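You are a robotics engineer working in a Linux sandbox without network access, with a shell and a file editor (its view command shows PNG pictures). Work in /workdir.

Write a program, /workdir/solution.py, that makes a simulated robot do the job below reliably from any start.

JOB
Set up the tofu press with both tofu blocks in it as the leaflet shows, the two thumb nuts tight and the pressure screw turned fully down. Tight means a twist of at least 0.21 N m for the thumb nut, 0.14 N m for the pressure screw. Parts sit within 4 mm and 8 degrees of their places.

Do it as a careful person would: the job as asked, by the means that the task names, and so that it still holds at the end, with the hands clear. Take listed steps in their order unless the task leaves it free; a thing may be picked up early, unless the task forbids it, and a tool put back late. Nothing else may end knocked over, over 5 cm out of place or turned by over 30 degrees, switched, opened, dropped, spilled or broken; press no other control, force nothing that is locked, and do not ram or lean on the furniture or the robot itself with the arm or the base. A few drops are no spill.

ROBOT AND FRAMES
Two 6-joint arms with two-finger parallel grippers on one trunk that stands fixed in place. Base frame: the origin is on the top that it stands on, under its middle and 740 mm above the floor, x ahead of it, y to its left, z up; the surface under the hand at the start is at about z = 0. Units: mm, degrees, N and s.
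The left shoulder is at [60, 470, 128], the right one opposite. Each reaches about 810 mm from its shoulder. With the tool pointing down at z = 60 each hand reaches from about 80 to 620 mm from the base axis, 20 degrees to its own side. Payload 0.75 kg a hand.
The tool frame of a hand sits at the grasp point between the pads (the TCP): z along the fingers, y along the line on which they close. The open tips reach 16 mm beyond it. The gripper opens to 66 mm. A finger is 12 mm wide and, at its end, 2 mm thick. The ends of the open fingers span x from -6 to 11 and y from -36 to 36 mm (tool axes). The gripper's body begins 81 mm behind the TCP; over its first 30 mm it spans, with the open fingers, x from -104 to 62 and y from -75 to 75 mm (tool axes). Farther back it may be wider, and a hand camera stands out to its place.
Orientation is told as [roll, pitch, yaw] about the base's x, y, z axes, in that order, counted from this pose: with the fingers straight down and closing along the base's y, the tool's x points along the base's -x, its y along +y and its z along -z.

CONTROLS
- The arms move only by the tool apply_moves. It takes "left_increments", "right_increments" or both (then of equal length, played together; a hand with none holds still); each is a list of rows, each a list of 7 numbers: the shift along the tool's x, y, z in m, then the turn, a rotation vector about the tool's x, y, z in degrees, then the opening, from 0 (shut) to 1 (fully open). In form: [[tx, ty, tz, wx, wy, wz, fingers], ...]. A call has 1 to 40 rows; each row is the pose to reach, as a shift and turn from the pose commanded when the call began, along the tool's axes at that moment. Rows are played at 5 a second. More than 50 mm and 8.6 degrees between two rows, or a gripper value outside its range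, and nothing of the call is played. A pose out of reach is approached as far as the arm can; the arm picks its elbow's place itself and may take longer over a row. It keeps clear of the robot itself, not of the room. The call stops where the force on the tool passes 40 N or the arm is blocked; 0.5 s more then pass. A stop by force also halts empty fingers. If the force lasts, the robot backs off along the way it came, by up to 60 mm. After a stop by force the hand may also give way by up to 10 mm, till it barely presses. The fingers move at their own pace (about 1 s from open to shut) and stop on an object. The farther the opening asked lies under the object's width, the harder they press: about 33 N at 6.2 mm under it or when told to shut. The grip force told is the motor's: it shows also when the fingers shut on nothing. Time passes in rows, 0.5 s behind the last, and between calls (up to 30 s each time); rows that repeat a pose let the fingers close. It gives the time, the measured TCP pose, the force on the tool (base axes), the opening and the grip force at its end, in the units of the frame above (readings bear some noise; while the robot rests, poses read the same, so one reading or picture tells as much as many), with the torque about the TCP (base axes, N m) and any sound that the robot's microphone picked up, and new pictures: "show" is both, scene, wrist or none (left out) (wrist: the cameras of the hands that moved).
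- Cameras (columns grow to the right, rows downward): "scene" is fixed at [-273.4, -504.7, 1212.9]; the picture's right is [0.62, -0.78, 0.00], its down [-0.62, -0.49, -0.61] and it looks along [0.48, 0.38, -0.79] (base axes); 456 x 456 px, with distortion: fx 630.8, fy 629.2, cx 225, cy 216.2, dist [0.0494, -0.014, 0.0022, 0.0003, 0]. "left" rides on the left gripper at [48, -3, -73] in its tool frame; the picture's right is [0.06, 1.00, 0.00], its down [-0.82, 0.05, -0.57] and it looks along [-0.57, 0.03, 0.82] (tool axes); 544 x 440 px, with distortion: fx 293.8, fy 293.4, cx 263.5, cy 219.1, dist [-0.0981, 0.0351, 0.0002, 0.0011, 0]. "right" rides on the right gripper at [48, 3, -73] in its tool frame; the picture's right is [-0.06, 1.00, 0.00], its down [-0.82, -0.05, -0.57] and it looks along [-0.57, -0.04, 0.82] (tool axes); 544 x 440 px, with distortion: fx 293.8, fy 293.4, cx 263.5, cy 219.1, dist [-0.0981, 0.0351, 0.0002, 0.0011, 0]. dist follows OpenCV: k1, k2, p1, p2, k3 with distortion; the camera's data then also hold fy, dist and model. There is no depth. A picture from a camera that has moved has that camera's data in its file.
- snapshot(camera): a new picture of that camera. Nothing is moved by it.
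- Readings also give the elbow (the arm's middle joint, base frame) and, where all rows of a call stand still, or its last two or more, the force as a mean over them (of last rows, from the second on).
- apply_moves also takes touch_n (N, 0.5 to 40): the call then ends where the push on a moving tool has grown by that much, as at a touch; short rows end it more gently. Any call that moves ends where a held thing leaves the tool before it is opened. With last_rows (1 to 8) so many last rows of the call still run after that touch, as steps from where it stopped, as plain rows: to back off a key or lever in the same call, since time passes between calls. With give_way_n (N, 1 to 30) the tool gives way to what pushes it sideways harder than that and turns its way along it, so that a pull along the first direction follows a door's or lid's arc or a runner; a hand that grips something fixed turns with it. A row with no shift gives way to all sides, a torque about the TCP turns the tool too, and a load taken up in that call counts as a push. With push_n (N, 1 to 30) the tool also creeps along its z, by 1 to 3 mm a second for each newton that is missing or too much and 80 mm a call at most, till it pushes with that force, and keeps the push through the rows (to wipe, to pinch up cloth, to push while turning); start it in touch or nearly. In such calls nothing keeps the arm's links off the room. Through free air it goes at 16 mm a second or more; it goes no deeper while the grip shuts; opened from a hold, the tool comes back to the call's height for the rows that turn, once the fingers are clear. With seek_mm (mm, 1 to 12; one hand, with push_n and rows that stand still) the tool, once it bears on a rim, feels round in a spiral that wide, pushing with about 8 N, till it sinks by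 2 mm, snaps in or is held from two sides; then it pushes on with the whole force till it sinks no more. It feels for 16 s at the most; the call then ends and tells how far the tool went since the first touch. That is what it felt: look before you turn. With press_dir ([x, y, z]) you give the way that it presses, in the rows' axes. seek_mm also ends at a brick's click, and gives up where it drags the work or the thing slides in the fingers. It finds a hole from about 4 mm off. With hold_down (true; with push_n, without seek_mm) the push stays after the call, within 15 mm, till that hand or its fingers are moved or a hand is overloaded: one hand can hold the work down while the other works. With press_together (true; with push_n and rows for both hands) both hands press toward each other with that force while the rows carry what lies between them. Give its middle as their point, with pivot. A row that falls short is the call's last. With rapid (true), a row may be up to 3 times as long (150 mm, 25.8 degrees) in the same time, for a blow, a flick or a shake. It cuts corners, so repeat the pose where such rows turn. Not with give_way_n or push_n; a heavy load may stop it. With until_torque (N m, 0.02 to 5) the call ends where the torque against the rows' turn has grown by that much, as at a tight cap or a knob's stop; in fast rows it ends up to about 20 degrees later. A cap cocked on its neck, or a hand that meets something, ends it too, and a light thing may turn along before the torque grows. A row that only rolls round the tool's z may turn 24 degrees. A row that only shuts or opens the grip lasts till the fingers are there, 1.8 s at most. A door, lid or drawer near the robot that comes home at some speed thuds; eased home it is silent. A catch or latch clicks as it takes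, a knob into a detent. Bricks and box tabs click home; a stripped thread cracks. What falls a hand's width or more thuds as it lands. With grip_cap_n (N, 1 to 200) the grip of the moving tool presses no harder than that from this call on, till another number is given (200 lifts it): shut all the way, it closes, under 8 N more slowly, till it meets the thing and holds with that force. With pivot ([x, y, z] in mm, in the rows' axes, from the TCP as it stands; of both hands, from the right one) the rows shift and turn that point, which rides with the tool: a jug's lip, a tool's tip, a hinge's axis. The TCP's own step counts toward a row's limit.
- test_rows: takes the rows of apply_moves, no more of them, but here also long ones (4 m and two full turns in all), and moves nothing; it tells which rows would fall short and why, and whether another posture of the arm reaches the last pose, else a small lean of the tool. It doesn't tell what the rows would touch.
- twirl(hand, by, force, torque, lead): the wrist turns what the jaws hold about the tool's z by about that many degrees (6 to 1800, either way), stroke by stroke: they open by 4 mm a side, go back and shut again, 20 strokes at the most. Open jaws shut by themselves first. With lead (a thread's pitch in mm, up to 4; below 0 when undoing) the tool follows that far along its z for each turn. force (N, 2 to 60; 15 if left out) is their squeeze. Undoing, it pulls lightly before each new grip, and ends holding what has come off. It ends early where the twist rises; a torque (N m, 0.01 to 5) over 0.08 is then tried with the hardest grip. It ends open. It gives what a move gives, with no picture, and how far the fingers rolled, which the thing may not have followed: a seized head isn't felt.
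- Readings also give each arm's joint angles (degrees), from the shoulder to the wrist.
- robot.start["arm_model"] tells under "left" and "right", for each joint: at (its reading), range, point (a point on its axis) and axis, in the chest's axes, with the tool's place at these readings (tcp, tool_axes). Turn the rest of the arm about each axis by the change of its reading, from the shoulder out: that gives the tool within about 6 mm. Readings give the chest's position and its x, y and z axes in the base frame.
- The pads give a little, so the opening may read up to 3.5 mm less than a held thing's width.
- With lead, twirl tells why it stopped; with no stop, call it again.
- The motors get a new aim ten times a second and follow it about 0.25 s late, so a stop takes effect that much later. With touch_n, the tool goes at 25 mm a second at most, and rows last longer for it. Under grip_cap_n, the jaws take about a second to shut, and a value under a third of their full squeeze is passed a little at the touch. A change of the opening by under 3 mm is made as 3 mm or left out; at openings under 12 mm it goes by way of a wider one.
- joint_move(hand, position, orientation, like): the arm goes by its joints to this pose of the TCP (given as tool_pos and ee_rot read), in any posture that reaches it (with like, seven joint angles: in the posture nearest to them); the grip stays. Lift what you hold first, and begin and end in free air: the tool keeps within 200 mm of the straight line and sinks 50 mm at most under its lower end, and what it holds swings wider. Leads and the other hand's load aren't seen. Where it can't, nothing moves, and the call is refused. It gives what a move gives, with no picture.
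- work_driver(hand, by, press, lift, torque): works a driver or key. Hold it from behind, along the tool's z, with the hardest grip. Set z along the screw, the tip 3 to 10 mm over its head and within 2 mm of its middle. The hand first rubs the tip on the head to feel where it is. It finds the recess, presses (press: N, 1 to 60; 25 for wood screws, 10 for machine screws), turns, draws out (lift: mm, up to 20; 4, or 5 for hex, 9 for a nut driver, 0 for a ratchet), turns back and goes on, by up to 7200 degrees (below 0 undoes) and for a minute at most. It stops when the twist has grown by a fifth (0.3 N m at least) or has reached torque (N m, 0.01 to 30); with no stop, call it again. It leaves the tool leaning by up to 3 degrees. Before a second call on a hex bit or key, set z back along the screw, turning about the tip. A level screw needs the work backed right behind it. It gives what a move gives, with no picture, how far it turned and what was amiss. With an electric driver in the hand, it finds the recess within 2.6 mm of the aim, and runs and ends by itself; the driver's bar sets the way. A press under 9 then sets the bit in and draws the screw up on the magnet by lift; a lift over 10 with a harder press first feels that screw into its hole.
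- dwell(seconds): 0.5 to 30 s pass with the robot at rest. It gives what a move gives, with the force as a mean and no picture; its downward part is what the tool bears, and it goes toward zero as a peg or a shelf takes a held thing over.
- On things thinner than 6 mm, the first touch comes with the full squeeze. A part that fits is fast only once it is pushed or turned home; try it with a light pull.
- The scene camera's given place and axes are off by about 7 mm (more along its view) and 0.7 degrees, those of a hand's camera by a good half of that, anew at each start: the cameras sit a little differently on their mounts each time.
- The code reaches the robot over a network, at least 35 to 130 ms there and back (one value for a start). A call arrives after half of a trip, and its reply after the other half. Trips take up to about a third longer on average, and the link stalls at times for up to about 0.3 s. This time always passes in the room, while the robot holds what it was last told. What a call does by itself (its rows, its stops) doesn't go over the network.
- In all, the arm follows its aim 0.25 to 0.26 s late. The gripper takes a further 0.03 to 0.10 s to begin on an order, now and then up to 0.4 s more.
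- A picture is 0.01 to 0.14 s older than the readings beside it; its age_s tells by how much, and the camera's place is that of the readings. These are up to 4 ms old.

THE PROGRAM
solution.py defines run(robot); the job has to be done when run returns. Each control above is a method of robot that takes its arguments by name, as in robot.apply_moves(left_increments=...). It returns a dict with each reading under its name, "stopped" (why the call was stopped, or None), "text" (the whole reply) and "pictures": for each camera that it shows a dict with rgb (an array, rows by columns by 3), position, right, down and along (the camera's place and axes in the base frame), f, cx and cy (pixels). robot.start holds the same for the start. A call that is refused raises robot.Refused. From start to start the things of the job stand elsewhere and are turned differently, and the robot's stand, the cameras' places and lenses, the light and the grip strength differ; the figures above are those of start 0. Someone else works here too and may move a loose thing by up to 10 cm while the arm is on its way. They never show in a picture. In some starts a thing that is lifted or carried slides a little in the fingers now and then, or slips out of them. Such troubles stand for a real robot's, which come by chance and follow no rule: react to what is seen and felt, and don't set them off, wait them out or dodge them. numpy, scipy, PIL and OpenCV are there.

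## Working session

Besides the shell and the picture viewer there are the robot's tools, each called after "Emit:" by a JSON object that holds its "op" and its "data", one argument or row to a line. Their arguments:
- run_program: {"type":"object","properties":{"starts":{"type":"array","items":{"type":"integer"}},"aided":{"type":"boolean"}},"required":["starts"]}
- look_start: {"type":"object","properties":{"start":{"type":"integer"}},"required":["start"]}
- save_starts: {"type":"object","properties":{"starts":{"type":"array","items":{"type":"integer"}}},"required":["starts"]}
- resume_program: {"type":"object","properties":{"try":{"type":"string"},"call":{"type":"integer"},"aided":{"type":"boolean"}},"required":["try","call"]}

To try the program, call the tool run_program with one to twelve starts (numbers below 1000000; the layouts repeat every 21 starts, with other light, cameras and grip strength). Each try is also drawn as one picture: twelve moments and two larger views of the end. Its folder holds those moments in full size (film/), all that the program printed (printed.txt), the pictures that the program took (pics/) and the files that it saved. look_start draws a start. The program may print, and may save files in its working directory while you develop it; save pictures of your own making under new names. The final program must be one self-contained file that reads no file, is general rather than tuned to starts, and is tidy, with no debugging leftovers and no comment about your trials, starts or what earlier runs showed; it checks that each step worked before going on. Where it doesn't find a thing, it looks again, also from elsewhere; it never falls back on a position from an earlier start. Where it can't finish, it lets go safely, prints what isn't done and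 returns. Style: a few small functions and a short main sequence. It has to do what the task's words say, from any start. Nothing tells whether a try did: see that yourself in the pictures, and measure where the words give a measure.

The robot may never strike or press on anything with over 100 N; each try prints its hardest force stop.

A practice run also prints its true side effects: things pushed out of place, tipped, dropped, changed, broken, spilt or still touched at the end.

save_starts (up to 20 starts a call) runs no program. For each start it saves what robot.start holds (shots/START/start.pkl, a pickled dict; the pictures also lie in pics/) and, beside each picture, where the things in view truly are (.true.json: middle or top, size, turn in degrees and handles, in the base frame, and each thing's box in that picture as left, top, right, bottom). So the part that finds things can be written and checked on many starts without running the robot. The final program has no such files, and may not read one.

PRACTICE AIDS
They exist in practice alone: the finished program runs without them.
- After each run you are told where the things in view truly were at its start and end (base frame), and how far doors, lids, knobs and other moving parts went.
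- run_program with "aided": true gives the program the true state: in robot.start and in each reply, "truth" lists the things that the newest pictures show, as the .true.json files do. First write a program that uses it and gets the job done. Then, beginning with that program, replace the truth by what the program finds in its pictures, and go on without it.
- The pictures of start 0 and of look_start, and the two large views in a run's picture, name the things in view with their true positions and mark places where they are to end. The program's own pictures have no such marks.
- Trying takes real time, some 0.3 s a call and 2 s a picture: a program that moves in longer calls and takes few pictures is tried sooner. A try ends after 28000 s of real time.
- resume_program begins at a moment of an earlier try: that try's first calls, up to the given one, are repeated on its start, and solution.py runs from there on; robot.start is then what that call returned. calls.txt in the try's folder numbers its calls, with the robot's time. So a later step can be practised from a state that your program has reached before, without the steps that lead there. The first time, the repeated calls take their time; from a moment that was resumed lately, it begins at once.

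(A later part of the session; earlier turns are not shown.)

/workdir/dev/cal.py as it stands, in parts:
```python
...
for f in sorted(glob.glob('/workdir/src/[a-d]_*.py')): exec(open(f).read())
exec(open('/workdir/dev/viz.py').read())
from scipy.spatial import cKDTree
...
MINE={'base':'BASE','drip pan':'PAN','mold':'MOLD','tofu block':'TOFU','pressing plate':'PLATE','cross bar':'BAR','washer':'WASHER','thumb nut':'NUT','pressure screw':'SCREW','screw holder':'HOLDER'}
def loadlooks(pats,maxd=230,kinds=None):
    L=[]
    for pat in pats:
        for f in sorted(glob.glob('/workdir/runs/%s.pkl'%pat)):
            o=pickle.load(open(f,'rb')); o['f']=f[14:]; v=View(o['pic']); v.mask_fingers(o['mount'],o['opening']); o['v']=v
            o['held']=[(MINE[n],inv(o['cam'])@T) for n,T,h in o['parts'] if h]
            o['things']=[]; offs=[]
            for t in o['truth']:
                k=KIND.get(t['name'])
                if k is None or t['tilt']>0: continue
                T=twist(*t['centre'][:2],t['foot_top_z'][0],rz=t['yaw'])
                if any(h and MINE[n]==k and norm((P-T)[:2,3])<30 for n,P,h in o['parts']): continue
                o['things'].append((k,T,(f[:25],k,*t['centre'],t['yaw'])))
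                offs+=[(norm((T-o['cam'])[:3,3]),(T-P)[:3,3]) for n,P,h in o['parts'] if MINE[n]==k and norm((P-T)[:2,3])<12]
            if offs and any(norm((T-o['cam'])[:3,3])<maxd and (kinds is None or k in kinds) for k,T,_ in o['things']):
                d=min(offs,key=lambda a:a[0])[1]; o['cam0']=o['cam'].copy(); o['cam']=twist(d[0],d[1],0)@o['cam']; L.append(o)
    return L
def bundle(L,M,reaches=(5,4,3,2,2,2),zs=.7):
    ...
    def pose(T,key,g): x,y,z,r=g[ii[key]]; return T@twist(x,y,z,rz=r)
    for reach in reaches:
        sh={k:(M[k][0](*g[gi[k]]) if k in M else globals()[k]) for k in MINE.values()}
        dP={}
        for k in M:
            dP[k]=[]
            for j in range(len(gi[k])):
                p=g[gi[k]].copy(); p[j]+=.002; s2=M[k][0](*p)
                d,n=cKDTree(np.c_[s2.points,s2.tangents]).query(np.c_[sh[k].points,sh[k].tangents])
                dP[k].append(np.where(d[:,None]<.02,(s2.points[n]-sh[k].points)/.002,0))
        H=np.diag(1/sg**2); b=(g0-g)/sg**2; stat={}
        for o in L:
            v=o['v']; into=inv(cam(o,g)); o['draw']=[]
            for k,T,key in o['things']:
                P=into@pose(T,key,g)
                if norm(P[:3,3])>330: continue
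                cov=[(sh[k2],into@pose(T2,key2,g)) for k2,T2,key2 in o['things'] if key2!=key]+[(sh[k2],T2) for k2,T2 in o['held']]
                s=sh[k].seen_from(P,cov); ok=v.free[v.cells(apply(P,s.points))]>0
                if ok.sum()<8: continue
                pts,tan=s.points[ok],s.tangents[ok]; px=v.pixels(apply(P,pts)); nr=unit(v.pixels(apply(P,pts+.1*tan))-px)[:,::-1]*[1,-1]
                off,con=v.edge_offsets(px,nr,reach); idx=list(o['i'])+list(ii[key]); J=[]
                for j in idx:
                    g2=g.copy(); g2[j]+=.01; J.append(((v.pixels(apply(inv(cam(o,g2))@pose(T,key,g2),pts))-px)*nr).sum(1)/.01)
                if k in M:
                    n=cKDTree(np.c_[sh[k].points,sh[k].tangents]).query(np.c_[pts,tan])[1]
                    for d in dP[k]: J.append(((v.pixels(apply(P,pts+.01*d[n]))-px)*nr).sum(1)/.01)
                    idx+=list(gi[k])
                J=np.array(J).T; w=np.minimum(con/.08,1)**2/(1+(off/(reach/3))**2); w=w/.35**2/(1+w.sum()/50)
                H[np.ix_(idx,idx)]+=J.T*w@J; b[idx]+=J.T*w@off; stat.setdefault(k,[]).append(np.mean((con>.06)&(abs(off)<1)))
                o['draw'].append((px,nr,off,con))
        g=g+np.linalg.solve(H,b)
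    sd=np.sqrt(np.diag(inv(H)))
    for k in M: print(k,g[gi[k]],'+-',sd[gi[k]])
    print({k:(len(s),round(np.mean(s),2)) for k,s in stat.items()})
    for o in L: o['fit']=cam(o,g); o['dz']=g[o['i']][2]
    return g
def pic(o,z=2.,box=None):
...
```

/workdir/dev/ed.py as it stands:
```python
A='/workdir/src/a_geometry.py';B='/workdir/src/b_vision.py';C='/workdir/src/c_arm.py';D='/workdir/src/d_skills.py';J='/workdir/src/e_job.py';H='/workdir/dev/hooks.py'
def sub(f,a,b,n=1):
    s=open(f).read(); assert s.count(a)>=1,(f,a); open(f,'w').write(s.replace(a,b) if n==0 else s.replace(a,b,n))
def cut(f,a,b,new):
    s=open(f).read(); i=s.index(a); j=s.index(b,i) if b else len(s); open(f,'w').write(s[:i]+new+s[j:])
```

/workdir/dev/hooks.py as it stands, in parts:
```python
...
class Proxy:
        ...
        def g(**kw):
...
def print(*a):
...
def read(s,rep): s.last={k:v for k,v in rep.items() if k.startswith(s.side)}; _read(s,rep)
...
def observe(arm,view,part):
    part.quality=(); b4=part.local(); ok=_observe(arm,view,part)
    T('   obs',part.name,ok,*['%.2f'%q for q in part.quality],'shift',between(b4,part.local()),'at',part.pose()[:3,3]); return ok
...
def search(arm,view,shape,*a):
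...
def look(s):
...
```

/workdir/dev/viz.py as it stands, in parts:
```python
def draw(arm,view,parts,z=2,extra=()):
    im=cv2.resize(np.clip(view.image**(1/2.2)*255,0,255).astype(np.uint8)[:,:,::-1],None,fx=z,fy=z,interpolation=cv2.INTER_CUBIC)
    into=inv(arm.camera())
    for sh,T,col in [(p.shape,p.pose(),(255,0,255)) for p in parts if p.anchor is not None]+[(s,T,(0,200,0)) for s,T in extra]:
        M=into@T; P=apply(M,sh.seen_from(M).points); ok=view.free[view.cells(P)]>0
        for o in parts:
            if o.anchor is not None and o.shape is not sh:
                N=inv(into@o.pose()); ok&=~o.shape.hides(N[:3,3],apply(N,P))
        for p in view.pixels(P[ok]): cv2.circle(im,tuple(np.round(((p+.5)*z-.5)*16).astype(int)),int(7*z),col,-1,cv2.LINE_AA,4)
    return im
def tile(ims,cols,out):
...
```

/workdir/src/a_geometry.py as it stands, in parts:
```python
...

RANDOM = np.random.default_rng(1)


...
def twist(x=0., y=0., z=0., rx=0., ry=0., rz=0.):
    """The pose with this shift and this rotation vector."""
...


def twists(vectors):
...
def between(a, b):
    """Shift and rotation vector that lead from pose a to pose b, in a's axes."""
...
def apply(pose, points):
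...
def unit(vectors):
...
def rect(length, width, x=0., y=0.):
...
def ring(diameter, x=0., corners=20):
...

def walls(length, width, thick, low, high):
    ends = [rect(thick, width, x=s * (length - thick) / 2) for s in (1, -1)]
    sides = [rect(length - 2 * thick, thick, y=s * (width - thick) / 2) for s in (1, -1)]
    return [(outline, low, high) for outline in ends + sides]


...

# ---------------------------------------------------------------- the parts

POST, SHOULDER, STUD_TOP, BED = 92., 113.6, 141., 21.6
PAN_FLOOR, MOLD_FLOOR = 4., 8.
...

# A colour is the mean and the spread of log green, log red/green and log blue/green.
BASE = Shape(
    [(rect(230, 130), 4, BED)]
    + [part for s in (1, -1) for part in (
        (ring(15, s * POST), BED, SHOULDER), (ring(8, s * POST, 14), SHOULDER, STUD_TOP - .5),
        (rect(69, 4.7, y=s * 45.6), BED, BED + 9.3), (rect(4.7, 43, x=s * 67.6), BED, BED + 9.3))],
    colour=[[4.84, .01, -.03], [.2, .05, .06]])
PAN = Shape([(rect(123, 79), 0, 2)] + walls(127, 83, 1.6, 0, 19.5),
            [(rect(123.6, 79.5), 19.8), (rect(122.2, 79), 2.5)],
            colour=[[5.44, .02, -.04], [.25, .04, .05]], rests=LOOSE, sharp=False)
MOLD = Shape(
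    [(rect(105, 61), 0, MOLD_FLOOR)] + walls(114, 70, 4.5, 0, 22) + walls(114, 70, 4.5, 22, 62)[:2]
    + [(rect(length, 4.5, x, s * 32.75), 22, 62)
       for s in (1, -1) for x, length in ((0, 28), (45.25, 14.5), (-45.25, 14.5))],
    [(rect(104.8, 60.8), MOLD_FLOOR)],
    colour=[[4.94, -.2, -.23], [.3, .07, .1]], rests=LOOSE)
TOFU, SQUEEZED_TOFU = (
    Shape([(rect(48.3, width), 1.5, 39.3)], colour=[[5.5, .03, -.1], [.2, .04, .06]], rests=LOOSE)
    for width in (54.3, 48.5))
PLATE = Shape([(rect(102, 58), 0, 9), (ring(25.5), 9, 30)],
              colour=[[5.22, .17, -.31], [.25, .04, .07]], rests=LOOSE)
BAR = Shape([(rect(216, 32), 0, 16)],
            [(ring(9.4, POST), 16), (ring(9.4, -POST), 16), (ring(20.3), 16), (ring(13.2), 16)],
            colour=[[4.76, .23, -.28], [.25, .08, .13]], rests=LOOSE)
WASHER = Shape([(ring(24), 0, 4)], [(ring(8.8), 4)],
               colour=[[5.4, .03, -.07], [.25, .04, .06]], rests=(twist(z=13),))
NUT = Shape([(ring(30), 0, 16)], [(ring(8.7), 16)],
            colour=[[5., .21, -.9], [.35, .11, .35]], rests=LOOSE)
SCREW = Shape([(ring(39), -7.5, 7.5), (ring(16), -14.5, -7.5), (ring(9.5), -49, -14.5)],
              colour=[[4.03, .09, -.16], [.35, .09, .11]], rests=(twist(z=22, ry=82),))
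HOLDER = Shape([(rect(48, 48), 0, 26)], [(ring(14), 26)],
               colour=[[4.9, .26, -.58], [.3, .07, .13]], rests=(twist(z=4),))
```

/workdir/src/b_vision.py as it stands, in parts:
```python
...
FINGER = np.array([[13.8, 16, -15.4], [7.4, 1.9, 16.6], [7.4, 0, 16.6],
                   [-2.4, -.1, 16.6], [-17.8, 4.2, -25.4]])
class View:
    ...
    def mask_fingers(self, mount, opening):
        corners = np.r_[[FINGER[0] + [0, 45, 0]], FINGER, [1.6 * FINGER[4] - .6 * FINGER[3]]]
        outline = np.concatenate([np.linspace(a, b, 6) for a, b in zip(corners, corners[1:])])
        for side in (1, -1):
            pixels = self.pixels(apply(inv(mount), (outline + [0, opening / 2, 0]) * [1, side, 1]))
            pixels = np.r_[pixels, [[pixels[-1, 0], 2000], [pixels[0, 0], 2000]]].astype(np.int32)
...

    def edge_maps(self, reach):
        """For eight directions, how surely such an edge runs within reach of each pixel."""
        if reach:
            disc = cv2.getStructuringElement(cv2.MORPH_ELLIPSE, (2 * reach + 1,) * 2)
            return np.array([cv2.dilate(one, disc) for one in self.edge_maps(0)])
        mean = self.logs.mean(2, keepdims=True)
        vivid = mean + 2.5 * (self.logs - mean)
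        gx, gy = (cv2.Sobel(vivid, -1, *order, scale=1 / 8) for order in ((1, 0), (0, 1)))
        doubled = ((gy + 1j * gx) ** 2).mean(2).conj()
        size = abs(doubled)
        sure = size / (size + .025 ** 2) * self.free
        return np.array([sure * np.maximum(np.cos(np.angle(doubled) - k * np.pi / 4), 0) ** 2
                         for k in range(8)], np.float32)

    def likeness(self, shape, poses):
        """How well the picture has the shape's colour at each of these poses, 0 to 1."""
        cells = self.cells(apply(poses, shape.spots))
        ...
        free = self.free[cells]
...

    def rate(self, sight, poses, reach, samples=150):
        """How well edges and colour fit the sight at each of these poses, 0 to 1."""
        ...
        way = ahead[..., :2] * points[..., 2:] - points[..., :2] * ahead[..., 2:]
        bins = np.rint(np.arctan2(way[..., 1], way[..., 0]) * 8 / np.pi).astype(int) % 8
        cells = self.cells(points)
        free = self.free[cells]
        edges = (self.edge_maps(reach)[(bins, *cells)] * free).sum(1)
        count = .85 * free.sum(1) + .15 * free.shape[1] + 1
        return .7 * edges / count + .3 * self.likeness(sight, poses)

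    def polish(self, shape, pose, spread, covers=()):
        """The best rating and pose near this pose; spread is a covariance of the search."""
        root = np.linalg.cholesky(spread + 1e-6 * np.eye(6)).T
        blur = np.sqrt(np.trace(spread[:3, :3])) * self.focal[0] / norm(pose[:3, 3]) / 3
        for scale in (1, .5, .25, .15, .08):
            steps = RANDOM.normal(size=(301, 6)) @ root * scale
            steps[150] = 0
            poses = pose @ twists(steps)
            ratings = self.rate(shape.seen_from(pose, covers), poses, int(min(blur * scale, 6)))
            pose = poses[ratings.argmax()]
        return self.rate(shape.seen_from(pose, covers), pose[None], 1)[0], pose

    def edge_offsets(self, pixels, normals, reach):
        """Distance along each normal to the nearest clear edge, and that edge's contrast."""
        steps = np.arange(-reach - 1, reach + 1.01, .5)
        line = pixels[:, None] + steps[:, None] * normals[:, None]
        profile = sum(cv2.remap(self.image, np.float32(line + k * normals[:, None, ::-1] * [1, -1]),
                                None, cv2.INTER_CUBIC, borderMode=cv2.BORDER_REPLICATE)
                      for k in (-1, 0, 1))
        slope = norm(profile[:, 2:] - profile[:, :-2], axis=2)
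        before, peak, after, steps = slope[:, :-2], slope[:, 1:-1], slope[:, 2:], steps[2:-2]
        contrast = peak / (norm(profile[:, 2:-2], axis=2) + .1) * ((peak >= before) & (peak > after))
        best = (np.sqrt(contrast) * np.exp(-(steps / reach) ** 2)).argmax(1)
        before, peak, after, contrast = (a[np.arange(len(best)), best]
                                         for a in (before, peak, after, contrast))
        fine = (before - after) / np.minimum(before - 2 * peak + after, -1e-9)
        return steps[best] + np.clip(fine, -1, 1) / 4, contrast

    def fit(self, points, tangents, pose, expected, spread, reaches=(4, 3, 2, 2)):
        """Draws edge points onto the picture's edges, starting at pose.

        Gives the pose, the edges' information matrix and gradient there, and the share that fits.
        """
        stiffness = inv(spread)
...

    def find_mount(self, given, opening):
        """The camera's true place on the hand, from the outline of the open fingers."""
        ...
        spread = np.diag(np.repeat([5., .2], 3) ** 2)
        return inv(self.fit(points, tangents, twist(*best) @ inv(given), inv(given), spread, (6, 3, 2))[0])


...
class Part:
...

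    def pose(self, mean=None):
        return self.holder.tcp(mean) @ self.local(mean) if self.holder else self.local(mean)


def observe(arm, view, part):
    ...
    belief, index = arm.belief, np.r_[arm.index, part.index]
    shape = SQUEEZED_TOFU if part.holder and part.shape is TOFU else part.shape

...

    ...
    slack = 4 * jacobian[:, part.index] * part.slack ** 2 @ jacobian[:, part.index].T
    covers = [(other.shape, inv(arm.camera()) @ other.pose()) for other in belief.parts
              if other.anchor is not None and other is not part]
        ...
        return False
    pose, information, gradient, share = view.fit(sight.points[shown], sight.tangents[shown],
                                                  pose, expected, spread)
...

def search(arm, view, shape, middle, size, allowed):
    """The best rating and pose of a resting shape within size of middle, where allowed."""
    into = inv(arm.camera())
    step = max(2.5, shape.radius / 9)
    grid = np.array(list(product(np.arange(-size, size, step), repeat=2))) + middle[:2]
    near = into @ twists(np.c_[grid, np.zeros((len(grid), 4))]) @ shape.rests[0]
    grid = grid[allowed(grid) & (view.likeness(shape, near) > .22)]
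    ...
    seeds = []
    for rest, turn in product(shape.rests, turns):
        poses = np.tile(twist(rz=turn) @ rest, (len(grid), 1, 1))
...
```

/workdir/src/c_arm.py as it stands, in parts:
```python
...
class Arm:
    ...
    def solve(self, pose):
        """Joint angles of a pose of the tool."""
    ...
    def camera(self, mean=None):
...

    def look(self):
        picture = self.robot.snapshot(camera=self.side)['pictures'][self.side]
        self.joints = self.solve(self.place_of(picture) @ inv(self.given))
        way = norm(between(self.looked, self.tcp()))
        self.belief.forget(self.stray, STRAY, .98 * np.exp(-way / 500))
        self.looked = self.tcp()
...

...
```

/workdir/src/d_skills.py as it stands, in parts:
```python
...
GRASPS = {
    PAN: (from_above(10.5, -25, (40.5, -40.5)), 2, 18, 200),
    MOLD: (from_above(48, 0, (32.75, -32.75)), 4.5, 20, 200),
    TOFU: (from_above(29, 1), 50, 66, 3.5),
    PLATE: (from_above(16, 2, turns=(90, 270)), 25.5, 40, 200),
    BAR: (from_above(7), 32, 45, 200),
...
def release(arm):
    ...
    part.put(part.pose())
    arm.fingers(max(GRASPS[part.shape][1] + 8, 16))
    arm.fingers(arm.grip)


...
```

View /workdir/dev/m1.png

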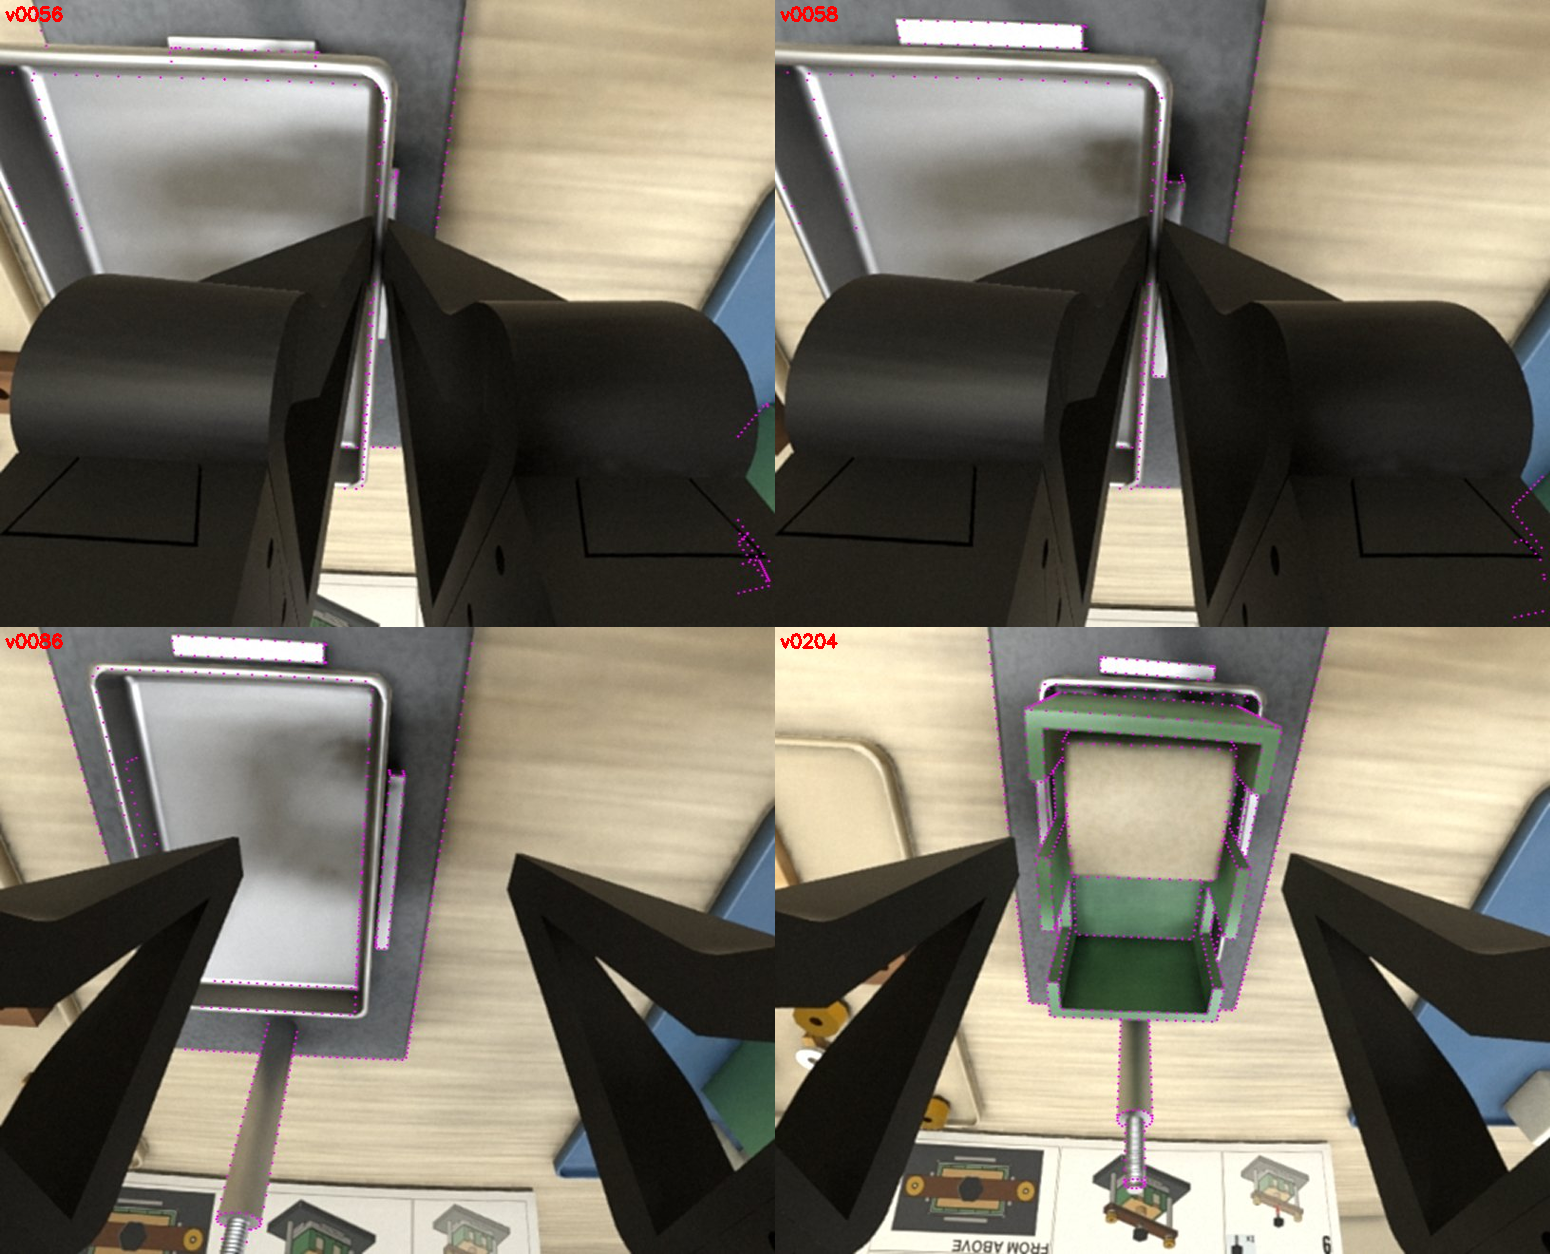

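```bash
cd /workdir; python3 - <<'E'
exec(open('dev/ed.py').read())
cut(A,"def walls(","# ---------------------------------------------------------------- the parts",'''Prism = namedtuple('Prism', 'outline low high shine', defaults=[0])
Rim = namedtuple('Rim', 'outline height shine', defaults=[0])
Sight = namedtuple('Sight', 'points tangents doubts spots colour')


def walls(length, width, thick, low, high):
    ends = [rect(thick, width, x=s * (length - thick) / 2) for s in (1, -1)]
    sides = [rect(length - 2 * thick, thick, y=s * (width - thick) / 2) for s in (1, -1)]
    return [Prism(outline, low, high) for outline in ends + sides]


def sides_of(outline):
    """Start, end and outward normal of each side of an outline."""
    ahead = np.roll(outline, -1, 0)
    return outline, ahead, unit(np.cross(np.c_[ahead - outline, np.zeros(len(outline))], UP))


class Shape:
    """A body of upright prisms with rims drawn on it.

    Shine is 1 for what looks brighter than its surroundings and -1 for what looks darker.
    Rounding grows the prisms by that radius; blur is how far the seen edges stray.
    """

    def __init__(self, prisms, rims=(), colour=None, rounding=0., blur=.12, outlined=True):
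        edges, self.solids = [], []
        for outline, low, high, shine in prisms:
            _, ahead, sides = sides_of(outline)
            self.solids.append(np.r_[np.c_[sides, (sides[:, :2] * outline).sum(1)],
                                     [[0, 0, 1, high], [0, 0, -1, -low]]])
            for a, b, side, last in zip(outline, ahead, sides, np.roll(sides, 1, 0)):
                edges += [([*a, high], [*b, high], side, UP, side, shine),
                          ([*a, low], [*b, low], side, -UP, -UP, min(shine, 0)),
                          ([*a, low], [*a, high], side, last, 0 * UP, min(shine, 0))]
        plain = len(edges)
        edges += [([*a, height], [*b, height], UP, UP, shine * side, 0)
                  for outline, height, shine in rims for a, b, side in zip(*sides_of(outline))]
        starts, ends, first, second, shades, shines = map(np.array, zip(*edges))
        counts = np.ceil(norm(ends - starts, axis=1) / 4).astype(int)
        edge = np.repeat(np.arange(len(edges)), counts)
        along = np.concatenate([(np.arange(n) + .5) / n for n in counts])
        points = starts[edge] + (ends - starts)[edge] * along[:, None]
        touched = sum((points @ s[:, :3].T - s[:, 3]).max(1) < .05 for s in self.solids)
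        keep = (touched < 2) & outlined | (edge >= plain)
        self.points, edge = points[keep], edge[keep]
        self.tangents, self.faces = unit(ends - starts)[edge], (first[edge], second[edge])
        self.shades, self.shines = shades[edge], shines[edge]
        self.creased = ((first * second).sum(1)[edge] < .6) & (not rounding) | (edge >= plain)
        self.radius = norm(self.points[:, :2], axis=1).max()
        outline, _, high, _ = prisms[0]
        spots = np.r_[outline, (outline + np.roll(outline, 1, 0)) / 2][::len(outline) // 4]
        self.spots = np.c_[np.r_[.55 * spots, .8 * spots], np.full(2 * len(spots), high)]
        self.colour, self.rounding, self.blur = colour, rounding, blur

    def hides(self, eye, points):
        hidden = np.zeros(len(points), bool)
        for solid in self.solids:
            slope = (points - eye) @ solid[:, :3].T
            cut = solid[:, 3] + .7 * self.rounding - .15 - solid[:, :3] @ eye
            cut = cut / np.where(slope == 0, 1e-9, slope)
            hidden |= (np.where(slope < 0, cut, 0).max(1, initial=0)
                       < np.where(slope >= 0, cut, 1).min(1, initial=1))
        return hidden

    def distance(self, points):
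        return min((points @ s[:, :3].T - s[:, 3]).max(1).min() for s in self.solids) - self.rounding

    def seen_from(self, pose, covers=()):
        """What a camera sees of the body at this pose in it, among other (shape, pose) pairs.

        The tangents run so that the brighter side is the same for all; doubt 1 means either side.
        """
        eye, spots = inv(pose)[:3, 3], self.spots
        a, b = (((eye - self.points) * face).sum(1) > 0 for face in self.faces)
        across = unit(np.cross(self.points - eye, self.tangents))
        outward = np.sign((across * sum(self.faces)).sum(1))
        darker = np.where(a == b, (across * self.shades).sum(1), outward * self.shines)
        points = self.points + self.rounding * outward[:, None] * across
        index = np.flatnonzero((a != b) | (a & b & self.creased))
        index = index[~self.hides(eye, points[index])]
        for shape, where in covers:
            eye, into = inv(where)[:3, 3], inv(where) @ pose
            index = index[~shape.hides(eye, apply(into, points[index]))]
            spots = spots[~shape.hides(eye, apply(into, spots))]
        tangents = self.tangents * np.where(darker < 0, -1, 1)[:, None]
        return Sight(points[index], tangents[index], np.where(darker, .15, 1)[index], spots, self.colour)


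''')
sub(A,"RANDOM = np.random.default_rng(1)","RANDOM = np.random.default_rng(1)\nUP = np.array([0, 0, 1.])")
cut(A,"LOOSE = ",None,'''
# A colour is the mean and the spread of log green, log red/green and log blue/green.
BASE = Shape(
    [Prism(rect(230, 130), 4, BED, -1)]
    + [prism for s in (1, -1) for prism in (
        Prism(ring(15, s * POST), BED, SHOULDER), Prism(ring(8, s * POST, 14), SHOULDER, STUD_TOP - .5),
        Prism(rect(69, 4.7, y=s * 45.6), BED, BED + 9.3, 1),
        Prism(rect(4.7, 43, x=s * 67.6), BED, BED + 9.3, 1))],
    colour=[[4.84, .01, -.03], [.2, .05, .06]])
PAN = Shape([Prism(rect(123, 79), 0, 2)] + walls(127.5, 83.5, 1.8, 0, 19.5),
            [Rim(rect(126, 82), 19.8, 1), Rim(rect(123.6, 79.5), 19.8, -1), Rim(rect(122.2, 79), 2.5, 1)],
            colour=[[5.44, .02, -.04], [.25, .04, .05]], blur=.3, outlined=False)
MOLD = Shape(
    [Prism(rect(105, 61), 0, MOLD_FLOOR)] + walls(114, 70, 4.5, 0, 22) + walls(114, 70, 4.5, 22, 62)[:2]
    + [Prism(rect(length, 4.5, x, s * 32.75), 22, 62)
       for s in (1, -1) for x, length in ((0, 28), (45.25, 14.5), (-45.25, 14.5))],
    [Rim(rect(104.8, 60.8), MOLD_FLOOR, 1)], colour=[[4.94, -.2, -.23], [.3, .07, .1]])
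PLATE = Shape([Prism(rect(102, 58), 0, 9), Prism(ring(25.5), 9, 30)],
              colour=[[5.22, .17, -.31], [.25, .04, .07]], blur=.25)
BAR = Shape([Prism(rect(216, 32), 0, 16)],
            [Rim(ring(9.4, POST), 16, -1), Rim(ring(9.4, -POST), 16, -1), Rim(ring(20.3), 16),
             Rim(ring(13.2), 16, -1)], colour=[[4.76, .23, -.28], [.25, .08, .13]])
WASHER = Shape([Prism(ring(24), 0, 4, 1)], [Rim(ring(8.8), 4, -1)],
               colour=[[5.4, .03, -.07], [.25, .04, .06]])
NUT = Shape([Prism(ring(30), 0, 16)], [Rim(ring(8.7), 16, -1)],
            colour=[[5., .21, -.9], [.35, .11, .35]])
SCREW = Shape([Prism(ring(39), -7.5, 7.5, -1), Prism(ring(16), -14.5, -7.5), Prism(ring(9.5), -49, -14.5)],
              colour=[[4.03, .09, -.16], [.35, .09, .11]], blur=.5)
HOLDER = Shape([Prism(rect(48, 48), 0, 26)], [Rim(ring(14), 26, -1)],
               colour=[[4.9, .26, -.58], [.3, .07, .13]], blur=.25)


@lru_cache(None)
def tofu_shape(width):
    return Shape([Prism(rect(44, width - 5), 2.5, 37.5, 1)],
                 colour=[[5.5, .03, -.1], [.2, .04, .06]], rounding=2.5, blur=.3)


TOFU = tofu_shape(55)
RESTS = {None: twist(z=4), BASE: twist(), WASHER: twist(z=13), SCREW: twist(z=22, ry=82)}
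''')
sub(B,"[[FINGER[0] + [0, 45, 0]]","[[FINGER[0] + [0, 70, 0]]") if False else None
sub(B,"FINGER[0] + [0, 45, 0]","FINGER[0] + [0, 70, 0]")
cut(B,"    def edge_maps(","    def likeness(",'''    def edge_maps(self, reach):
        """For sixteen directions, how surely such an edge runs within reach of each pixel."""
        if reach:
            disc = cv2.getStructuringElement(cv2.MORPH_ELLIPSE, (2 * reach + 1,) * 2)
            return np.array([cv2.dilate(one, disc) for one in self.edge_maps(0)])
        mean = self.logs.mean(2, keepdims=True)
        vivid = mean + 2.5 * (self.logs - mean)
        gx, gy = (cv2.Sobel(vivid, -1, *order, scale=1 / 8) for order in ((1, 0), (0, 1)))
        ways = 1j * gx - gy
        doubled, rising = (ways ** 2).mean(2), ways.mean(2)
        sure = self.free / (abs(doubled) + .025 ** 2) / (abs(doubled) + 1e-9)
        turns = np.exp(-1j * np.pi / 8 * np.arange(16)).astype(np.complex64)
        return np.uint8([255 * sure * np.maximum((doubled * turn ** 2).real, 0) ** 2
                         * ((rising * turn).real > 0) for turn in turns])

''')
cut(B,"        bins = np.rint(","    def find_mount(",'''        bins = np.rint(np.arctan2(way[..., 1], way[..., 0]) * 8 / np.pi).astype(int)
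        cells, maps = self.cells(points), self.edge_maps(reach)
        edges = np.maximum(maps[(bins % 16, *cells)], maps[((bins + 8) % 16, *cells)] * sight.doubts[thinned])
        free = self.free[cells]
        count = .85 * free.sum(1) + .15 * free.shape[1] + 1
        return .7 * (edges * free).sum(1) / 255 / count + .3 * self.likeness(sight, poses)

    def polish(self, shape, pose, spread, covers=()):
        """The best rating and pose near this pose; spread is a covariance of the search."""
        root = np.linalg.cholesky(spread + 1e-6 * np.eye(6)).T
        blur = np.sqrt(np.trace(spread[:3, :3])) * self.focal[0] / norm(pose[:3, 3]) / 3
        best = np.zeros(6)
        for scale in (1, .5, .25, .15, .08):
            steps = best + RANDOM.normal(size=(300, 6)) * scale * (np.arange(300) > 0)[:, None]
            sight = shape.seen_from(pose @ twist(*best @ root), covers)
            ratings = self.rate(sight, pose @ twists(steps @ root), int(min(blur * scale, 6)))
            best = steps[(ratings - .003 * (steps ** 2).sum(1)).argmax()]
        pose = pose @ twist(*best @ root)
        return self.rate(shape.seen_from(pose, covers), pose[None], 1)[0], pose

    def edge_offsets(self, pixels, normals, doubts, reach):
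        """Distance along each normal to the nearest clear edge, and that edge's contrast."""
        steps = np.arange(-reach - 1, reach + 1.01, .5)
        line = pixels[:, None] + steps[:, None] * normals[:, None]
        profile = sum(cv2.remap(self.image, np.float32(line + k * normals[:, None, ::-1] * [1, -1]),
                                None, cv2.INTER_CUBIC, borderMode=cv2.BORDER_REPLICATE)
                      for k in (-1, 0, 1))
        change = profile[:, 2:] - profile[:, :-2]
        slope = norm(change, axis=2) * np.where(change.sum(2) > 0, 1, doubts[:, None] ** 2)
        before, peak, after, steps = slope[:, :-2], slope[:, 1:-1], slope[:, 2:], steps[2:-2]
        contrast = peak / (norm(profile[:, 2:-2], axis=2) + .1) * ((peak >= before) & (peak > after))
        best = (np.sqrt(contrast) * np.exp(-(steps / reach) ** 2)).argmax(1)
        before, peak, after, contrast = (a[np.arange(len(best)), best]
                                         for a in (before, peak, after, contrast))
        fine = (before - after) / np.minimum(before - 2 * peak + after, -1e-9)
        return steps[best] + np.clip(fine, -1, 1) / 4, contrast

    def fit(self, edges, blur, pose, expected, spread, reaches=(4, 3, 3, 3)):
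        """Draws edges (points, tangents, doubts) onto those of the picture, starting at pose.

        Gives the pose, the edges' information matrix and gradient there, and the share that fits.
        """
        (points, tangents, doubts), stiffness = edges, inv(spread)
        noise = np.hypot(.3, blur * self.focal[0] / apply(pose, points)[:, 2])
        for reach in reaches:
            pixels = self.pixels(apply(pose, points))
            normals = unit(self.pixels(apply(pose, points + .1 * tangents)) - pixels)[:, ::-1] * [1, -1]
            offsets, contrast = self.edge_offsets(pixels, normals, doubts, reach)
            moved = self.pixels(apply(pose @ twists(.01 * np.eye(6)), points))
            slopes = ((moved - pixels) * normals).sum(-1).T / .01
            clear = np.minimum(contrast / .08, 1) ** 2
            step, pull = np.zeros(6), stiffness @ between(pose, expected)
            for width in np.linspace(reach / 2, 0, 5):
                weights = clear / (1 + ((offsets - slopes @ step) / (noise + width)) ** 2)
                weighted = slopes.T * weights / noise ** 2 / (1 + weights.sum() / 20)
                step = np.linalg.solve(weighted @ slopes + stiffness, weighted @ offsets + pull)
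            pose, offsets = pose @ twist(*step), offsets - slopes @ step
        return pose, weighted @ slopes, weighted @ offsets, np.mean(clear * (abs(offsets) < noise + .7))

''')
sub(B,"        return inv(self.fit(points, tangents, twist(*best) @ inv(given), inv(given), spread, (6, 3, 2))[0])","        edges = points, tangents, np.ones(len(points))\n        return inv(self.fit(edges, .05, twist(*best) @ inv(given), inv(given), spread, (6, 3, 2))[0])")
sub(B,"shape = SQUEEZED_TOFU if part.holder and part.shape is TOFU else part.shape","shape = part.look()")
sub(B,"    def pose(self, mean=None):\n        return self.holder","    def look(self):\n        return tofu_shape(round(self.holder.opening)) if self.holder and self.shape is TOFU else self.shape\n\n    def pose(self, mean=None):\n        return self.holder")
sub(B,"covers = [(other.shape,","covers = [(other.look(),")
cut(B,"    pose, information, gradient, share = view.fit(","    part.quality",'''    edges = [values[shown] for values in sight[:3]]
    pose, information, gradient, share = view.fit(edges, shape.blur, pose, expected, spread)
''')
sub(B,"    into = inv(arm.camera())\n    step","    into, rest = inv(arm.camera()), RESTS.get(shape, RESTS[None])\n    step")
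sub(B,"@ shape.rests[0]","@ rest")
sub(B,"for rest, turn in product(shape.rests, turns):","for turn in turns:")
sub(D,"50, 66, 3.5)","48, 66, 4.5)")
sub(D,"max(GRASPS[part.shape][1] + 8, 16)","max(GRASPS[part.shape][1] + 10, 16)")
V='dev/viz.py'
sub(V,"(p.shape,p.pose(),(255,0,255))","(p.look(),p.pose(),(255,0,255))")
sub(V,"o.shape is not sh","o.look() is not sh")
K='dev/cal.py'
cut(K,"        dP={}","        H=np.diag",'''        dS={k:[M[k][0](*(g[gi[k]]+.002*e)) for e in np.eye(len(gi[k]))] for k in M}
''')
sub(K,"v.edge_offsets(px,nr,reach)","v.edge_offsets(px,nr,s.doubts[ok],reach)")
cut(K,"                    n=cKDTree","                    idx+=",'''                    for s2 in dS[k]:
                        s2=s2.seen_from(P); d,n=cKDTree(np.c_[s2.points,s2.tangents]).query(np.c_[pts,tan])
                        J.append(((v.pixels(apply(P,pts+np.where(d[:,None]<.02,s2.points[n]-pts,0)))-px)*nr).sum(1)/.002)
''')
sub(K,"w=np.minimum(con/.08,1)**2/(1+(off/(reach/3))**2); w=w/.35**2/(1+w.sum()/50)","w=np.minimum(con/.08,1)**2/(1+(off/(reach/2.5))**2); w=w/.4**2/(1+w.sum()/50)")
E
cat > dev/c1.py <<'E'
exec(open('/workdir/dev/cal.py').read())
L=loadlooks(['014_start0/l00*','014_start0/l01[0-2]*','014_start2/l00*','014_start2/l01[0-6]*','016_start0/l0[01]*','016_start1/l0[01]*','016_start1/l02[0-6]*'],300); print(len(L))
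M={'PAN':(lambda L,W,l,w,h,fl,fw,fz:Shape([Prism(rect(123,79),0,2)]+walls(127.5,83.5,1.8,0,h-.3),[Rim(rect(L,W),h,1),Rim(rect(l,w),h,-1),Rim(rect(fl,fw),fz,1)],outlined=False),[126.1,82.1,123.6,79.5,19.8,122.2,79,2.5],[1,1,1,1,.5,1,1,.3]),
'TOFU':(lambda l,w,lo,hi,r:Shape([Prism(rect(l-2*r,w-2*r),lo+r,hi-r,1)],rounding=r),[49.1,55.1,.05,40,2.5],[1,1,.5,.5,2]),
'BASE':(lambda lo,bed,sho,top,d1,d2,rl,ry,rw,rx,rt,rh,post:Shape([Prism(rect(230,130),lo,bed,-1)]+[p for s in(1,-1) for p in(Prism(ring(d1,s*post),bed,sho),Prism(ring(d2,s*post,14),sho,top),Prism(rect(rl,rt,y=s*ry),bed,bed+rh,1),Prism(rect(rt,rw,x=s*rx),bed,bed+rh,1))]),[4,22,113,140.7,15,8,69,45.5,43,67.5,5,9,92],[2,1,2,2,.5,.5,1,1,1,1,.5,1,.3])}
bundle(L,M,(6,5,4,3,3,3,3,2),1.5)
print(np.mean([o['dz'] for o in L]))
S={o['f']:o for o in L}
tile([pic(S[k],1.5) for k in('016_start0/l0046.pkl','016_start0/l0086.pkl','016_start0/l0204.pkl','014_start0/l0096.pkl') if k in S],2,'dev/m1.png')
E
time python3 dev/c1.py
```

```text
114
PAN [125.9   81.58 123.39  79.16  19.31 123.31  79.8    1.86] +- [0.05 0.03 0.05 0.03 0.07 0.11 0.07 0.1 ]
TOFU [48.71 54.65  0.24 40.63  2.6 ] +- [0.1  0.09 0.18 0.15 0.12]
BASE [  1.08  20.68 112.52 139.09  15.03   8.03  69.11  45.67  42.93  67.77   4.79   9.07  92.42] +- [0.25 0.07 0.08 0.08 0.03 0.04 0.07 0.01 0.05 0.03 0.01 0.06 0.04]
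{'BASE': (78, np.float64(0.89)), 'PAN': (56, np.float64(0.7)), 'MOLD': (42, np.float64(0.86)), 'PLATE': (40, np.float64(0.7)), 'BAR': (8, np.float64(0.96)), 'WASHER': (4, np.float64(0.9)), 'TOFU': (43, np.float64(0.96)), 'NUT': (1, np.float64(0.36))}
-0.6843198454803666
real	0m32.701s
user	0m31.872s
sys	0m0.904s
```

View /workdir/dev/m1.png

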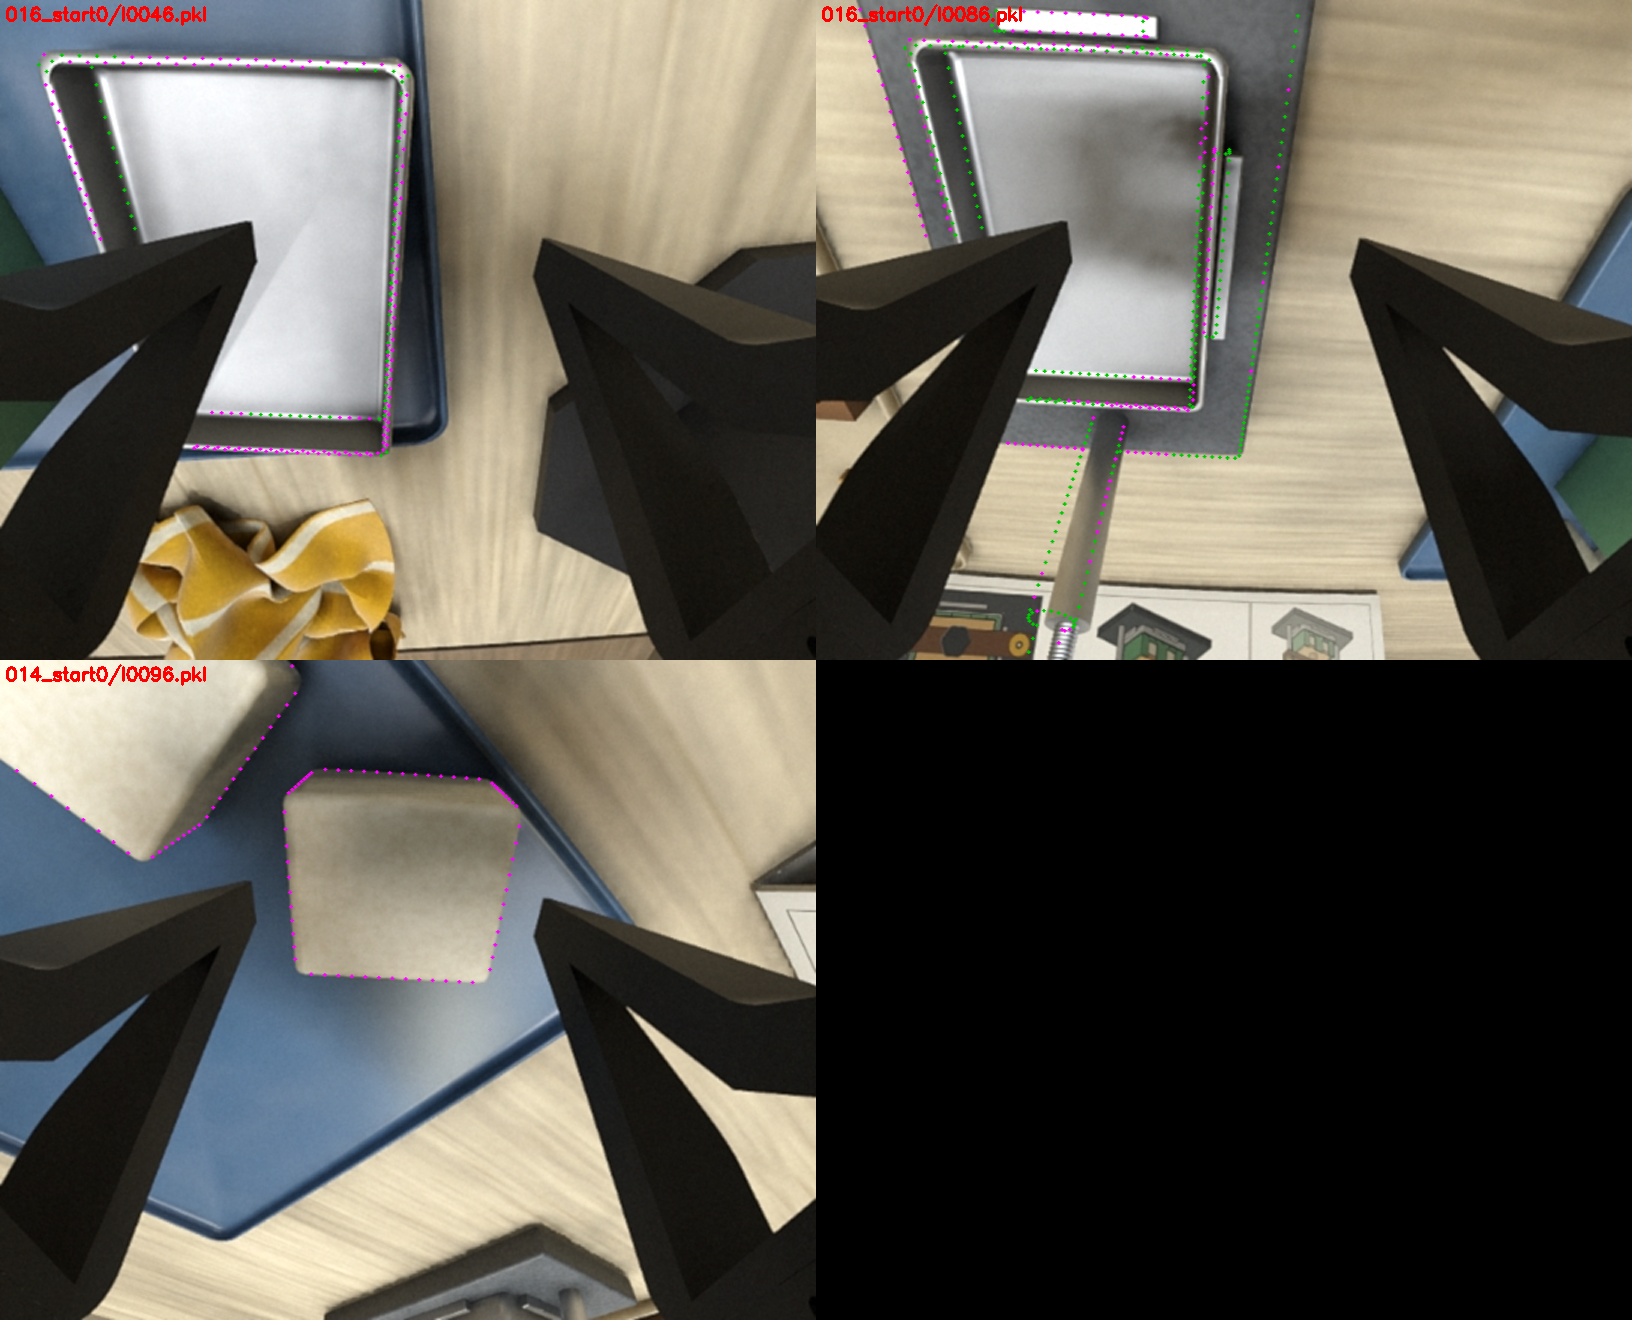

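```bash
cd /workdir; python3 - <<'E'
exec(open('dev/ed.py').read())
K='dev/cal.py'
sub(K,"d=min(offs,key=lambda a:a[0])[1]; o['cam0']=o['cam'].copy(); o['cam']=twist(d[0],d[1],0)@o['cam']; L.append(o)","""def score(c):
                    into=inv(c); r=[]
                    for k,T,key in o['things']:
                        s=globals()[k].seen_from(into@T,[(globals()[k2],into@T2) for k2,T2,key2 in o['things'] if key2!=key]+[(globals()[k2],T2) for k2,T2 in o['held']])
                        n=v.free[v.cells(apply(into@T,s.points))].sum()
                        if n>10 and norm((into@T)[:3,3])<330: r.append((v.rate(s,(into@T)[None],2)[0],n))
                    return np.average([a for a,n in r],weights=[n for a,n in r]) if r else 0
                sc,c=max([(score(c),c) for c in [twist(d[0],d[1],0)@o['cam'] for _,d in offs]],key=lambda a:a[0]); v.edge_maps.cache_clear()
                o['cam0']=o['cam'].copy(); o['cam']=c; o['score']=sc
                if sc>least: L.append(o)""")
sub(K,"kinds=None):","kinds=None,least=.62):")
E
sed -i "s/122.2,79,2.5\],\[1,1,1,1,.5,1,1,.3\]/121.5,77.5,3.5],[1,1,1,1,.5,1,1,1]/" dev/c1.py; time python3 dev/c1.py
```

```text
70
PAN [125.62  81.61 123.15  79.12  19.37 122.24  74.78   3.11] +- [0.06 0.04 0.06 0.04 0.08 0.15 0.06 0.11]
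TOFU [48.69 54.66  0.08 40.5   2.51] +- [0.1  0.09 0.18 0.15 0.13]
BASE [  2.75  20.7  112.63 139.16  15.02   8.    68.89  45.71  42.75  67.76   4.72   9.02  92.34] +- [0.24 0.07 0.08 0.08 0.03 0.04 0.1  0.02 0.09 0.03 0.02 0.08 0.05]
{'BASE': (40, np.float64(0.91)), 'PAN': (40, np.float64(0.79)), 'MOLD': (39, np.float64(0.87)), 'PLATE': (16, np.float64(0.82)), 'BAR': (5, np.float64(0.96)), 'WASHER': (2, np.float64(0.96)), 'TOFU': (41, np.float64(0.94))}
-0.7849283748916507
real	0m35.842s
user	0m35.141s
sys	0m0.:00s
```

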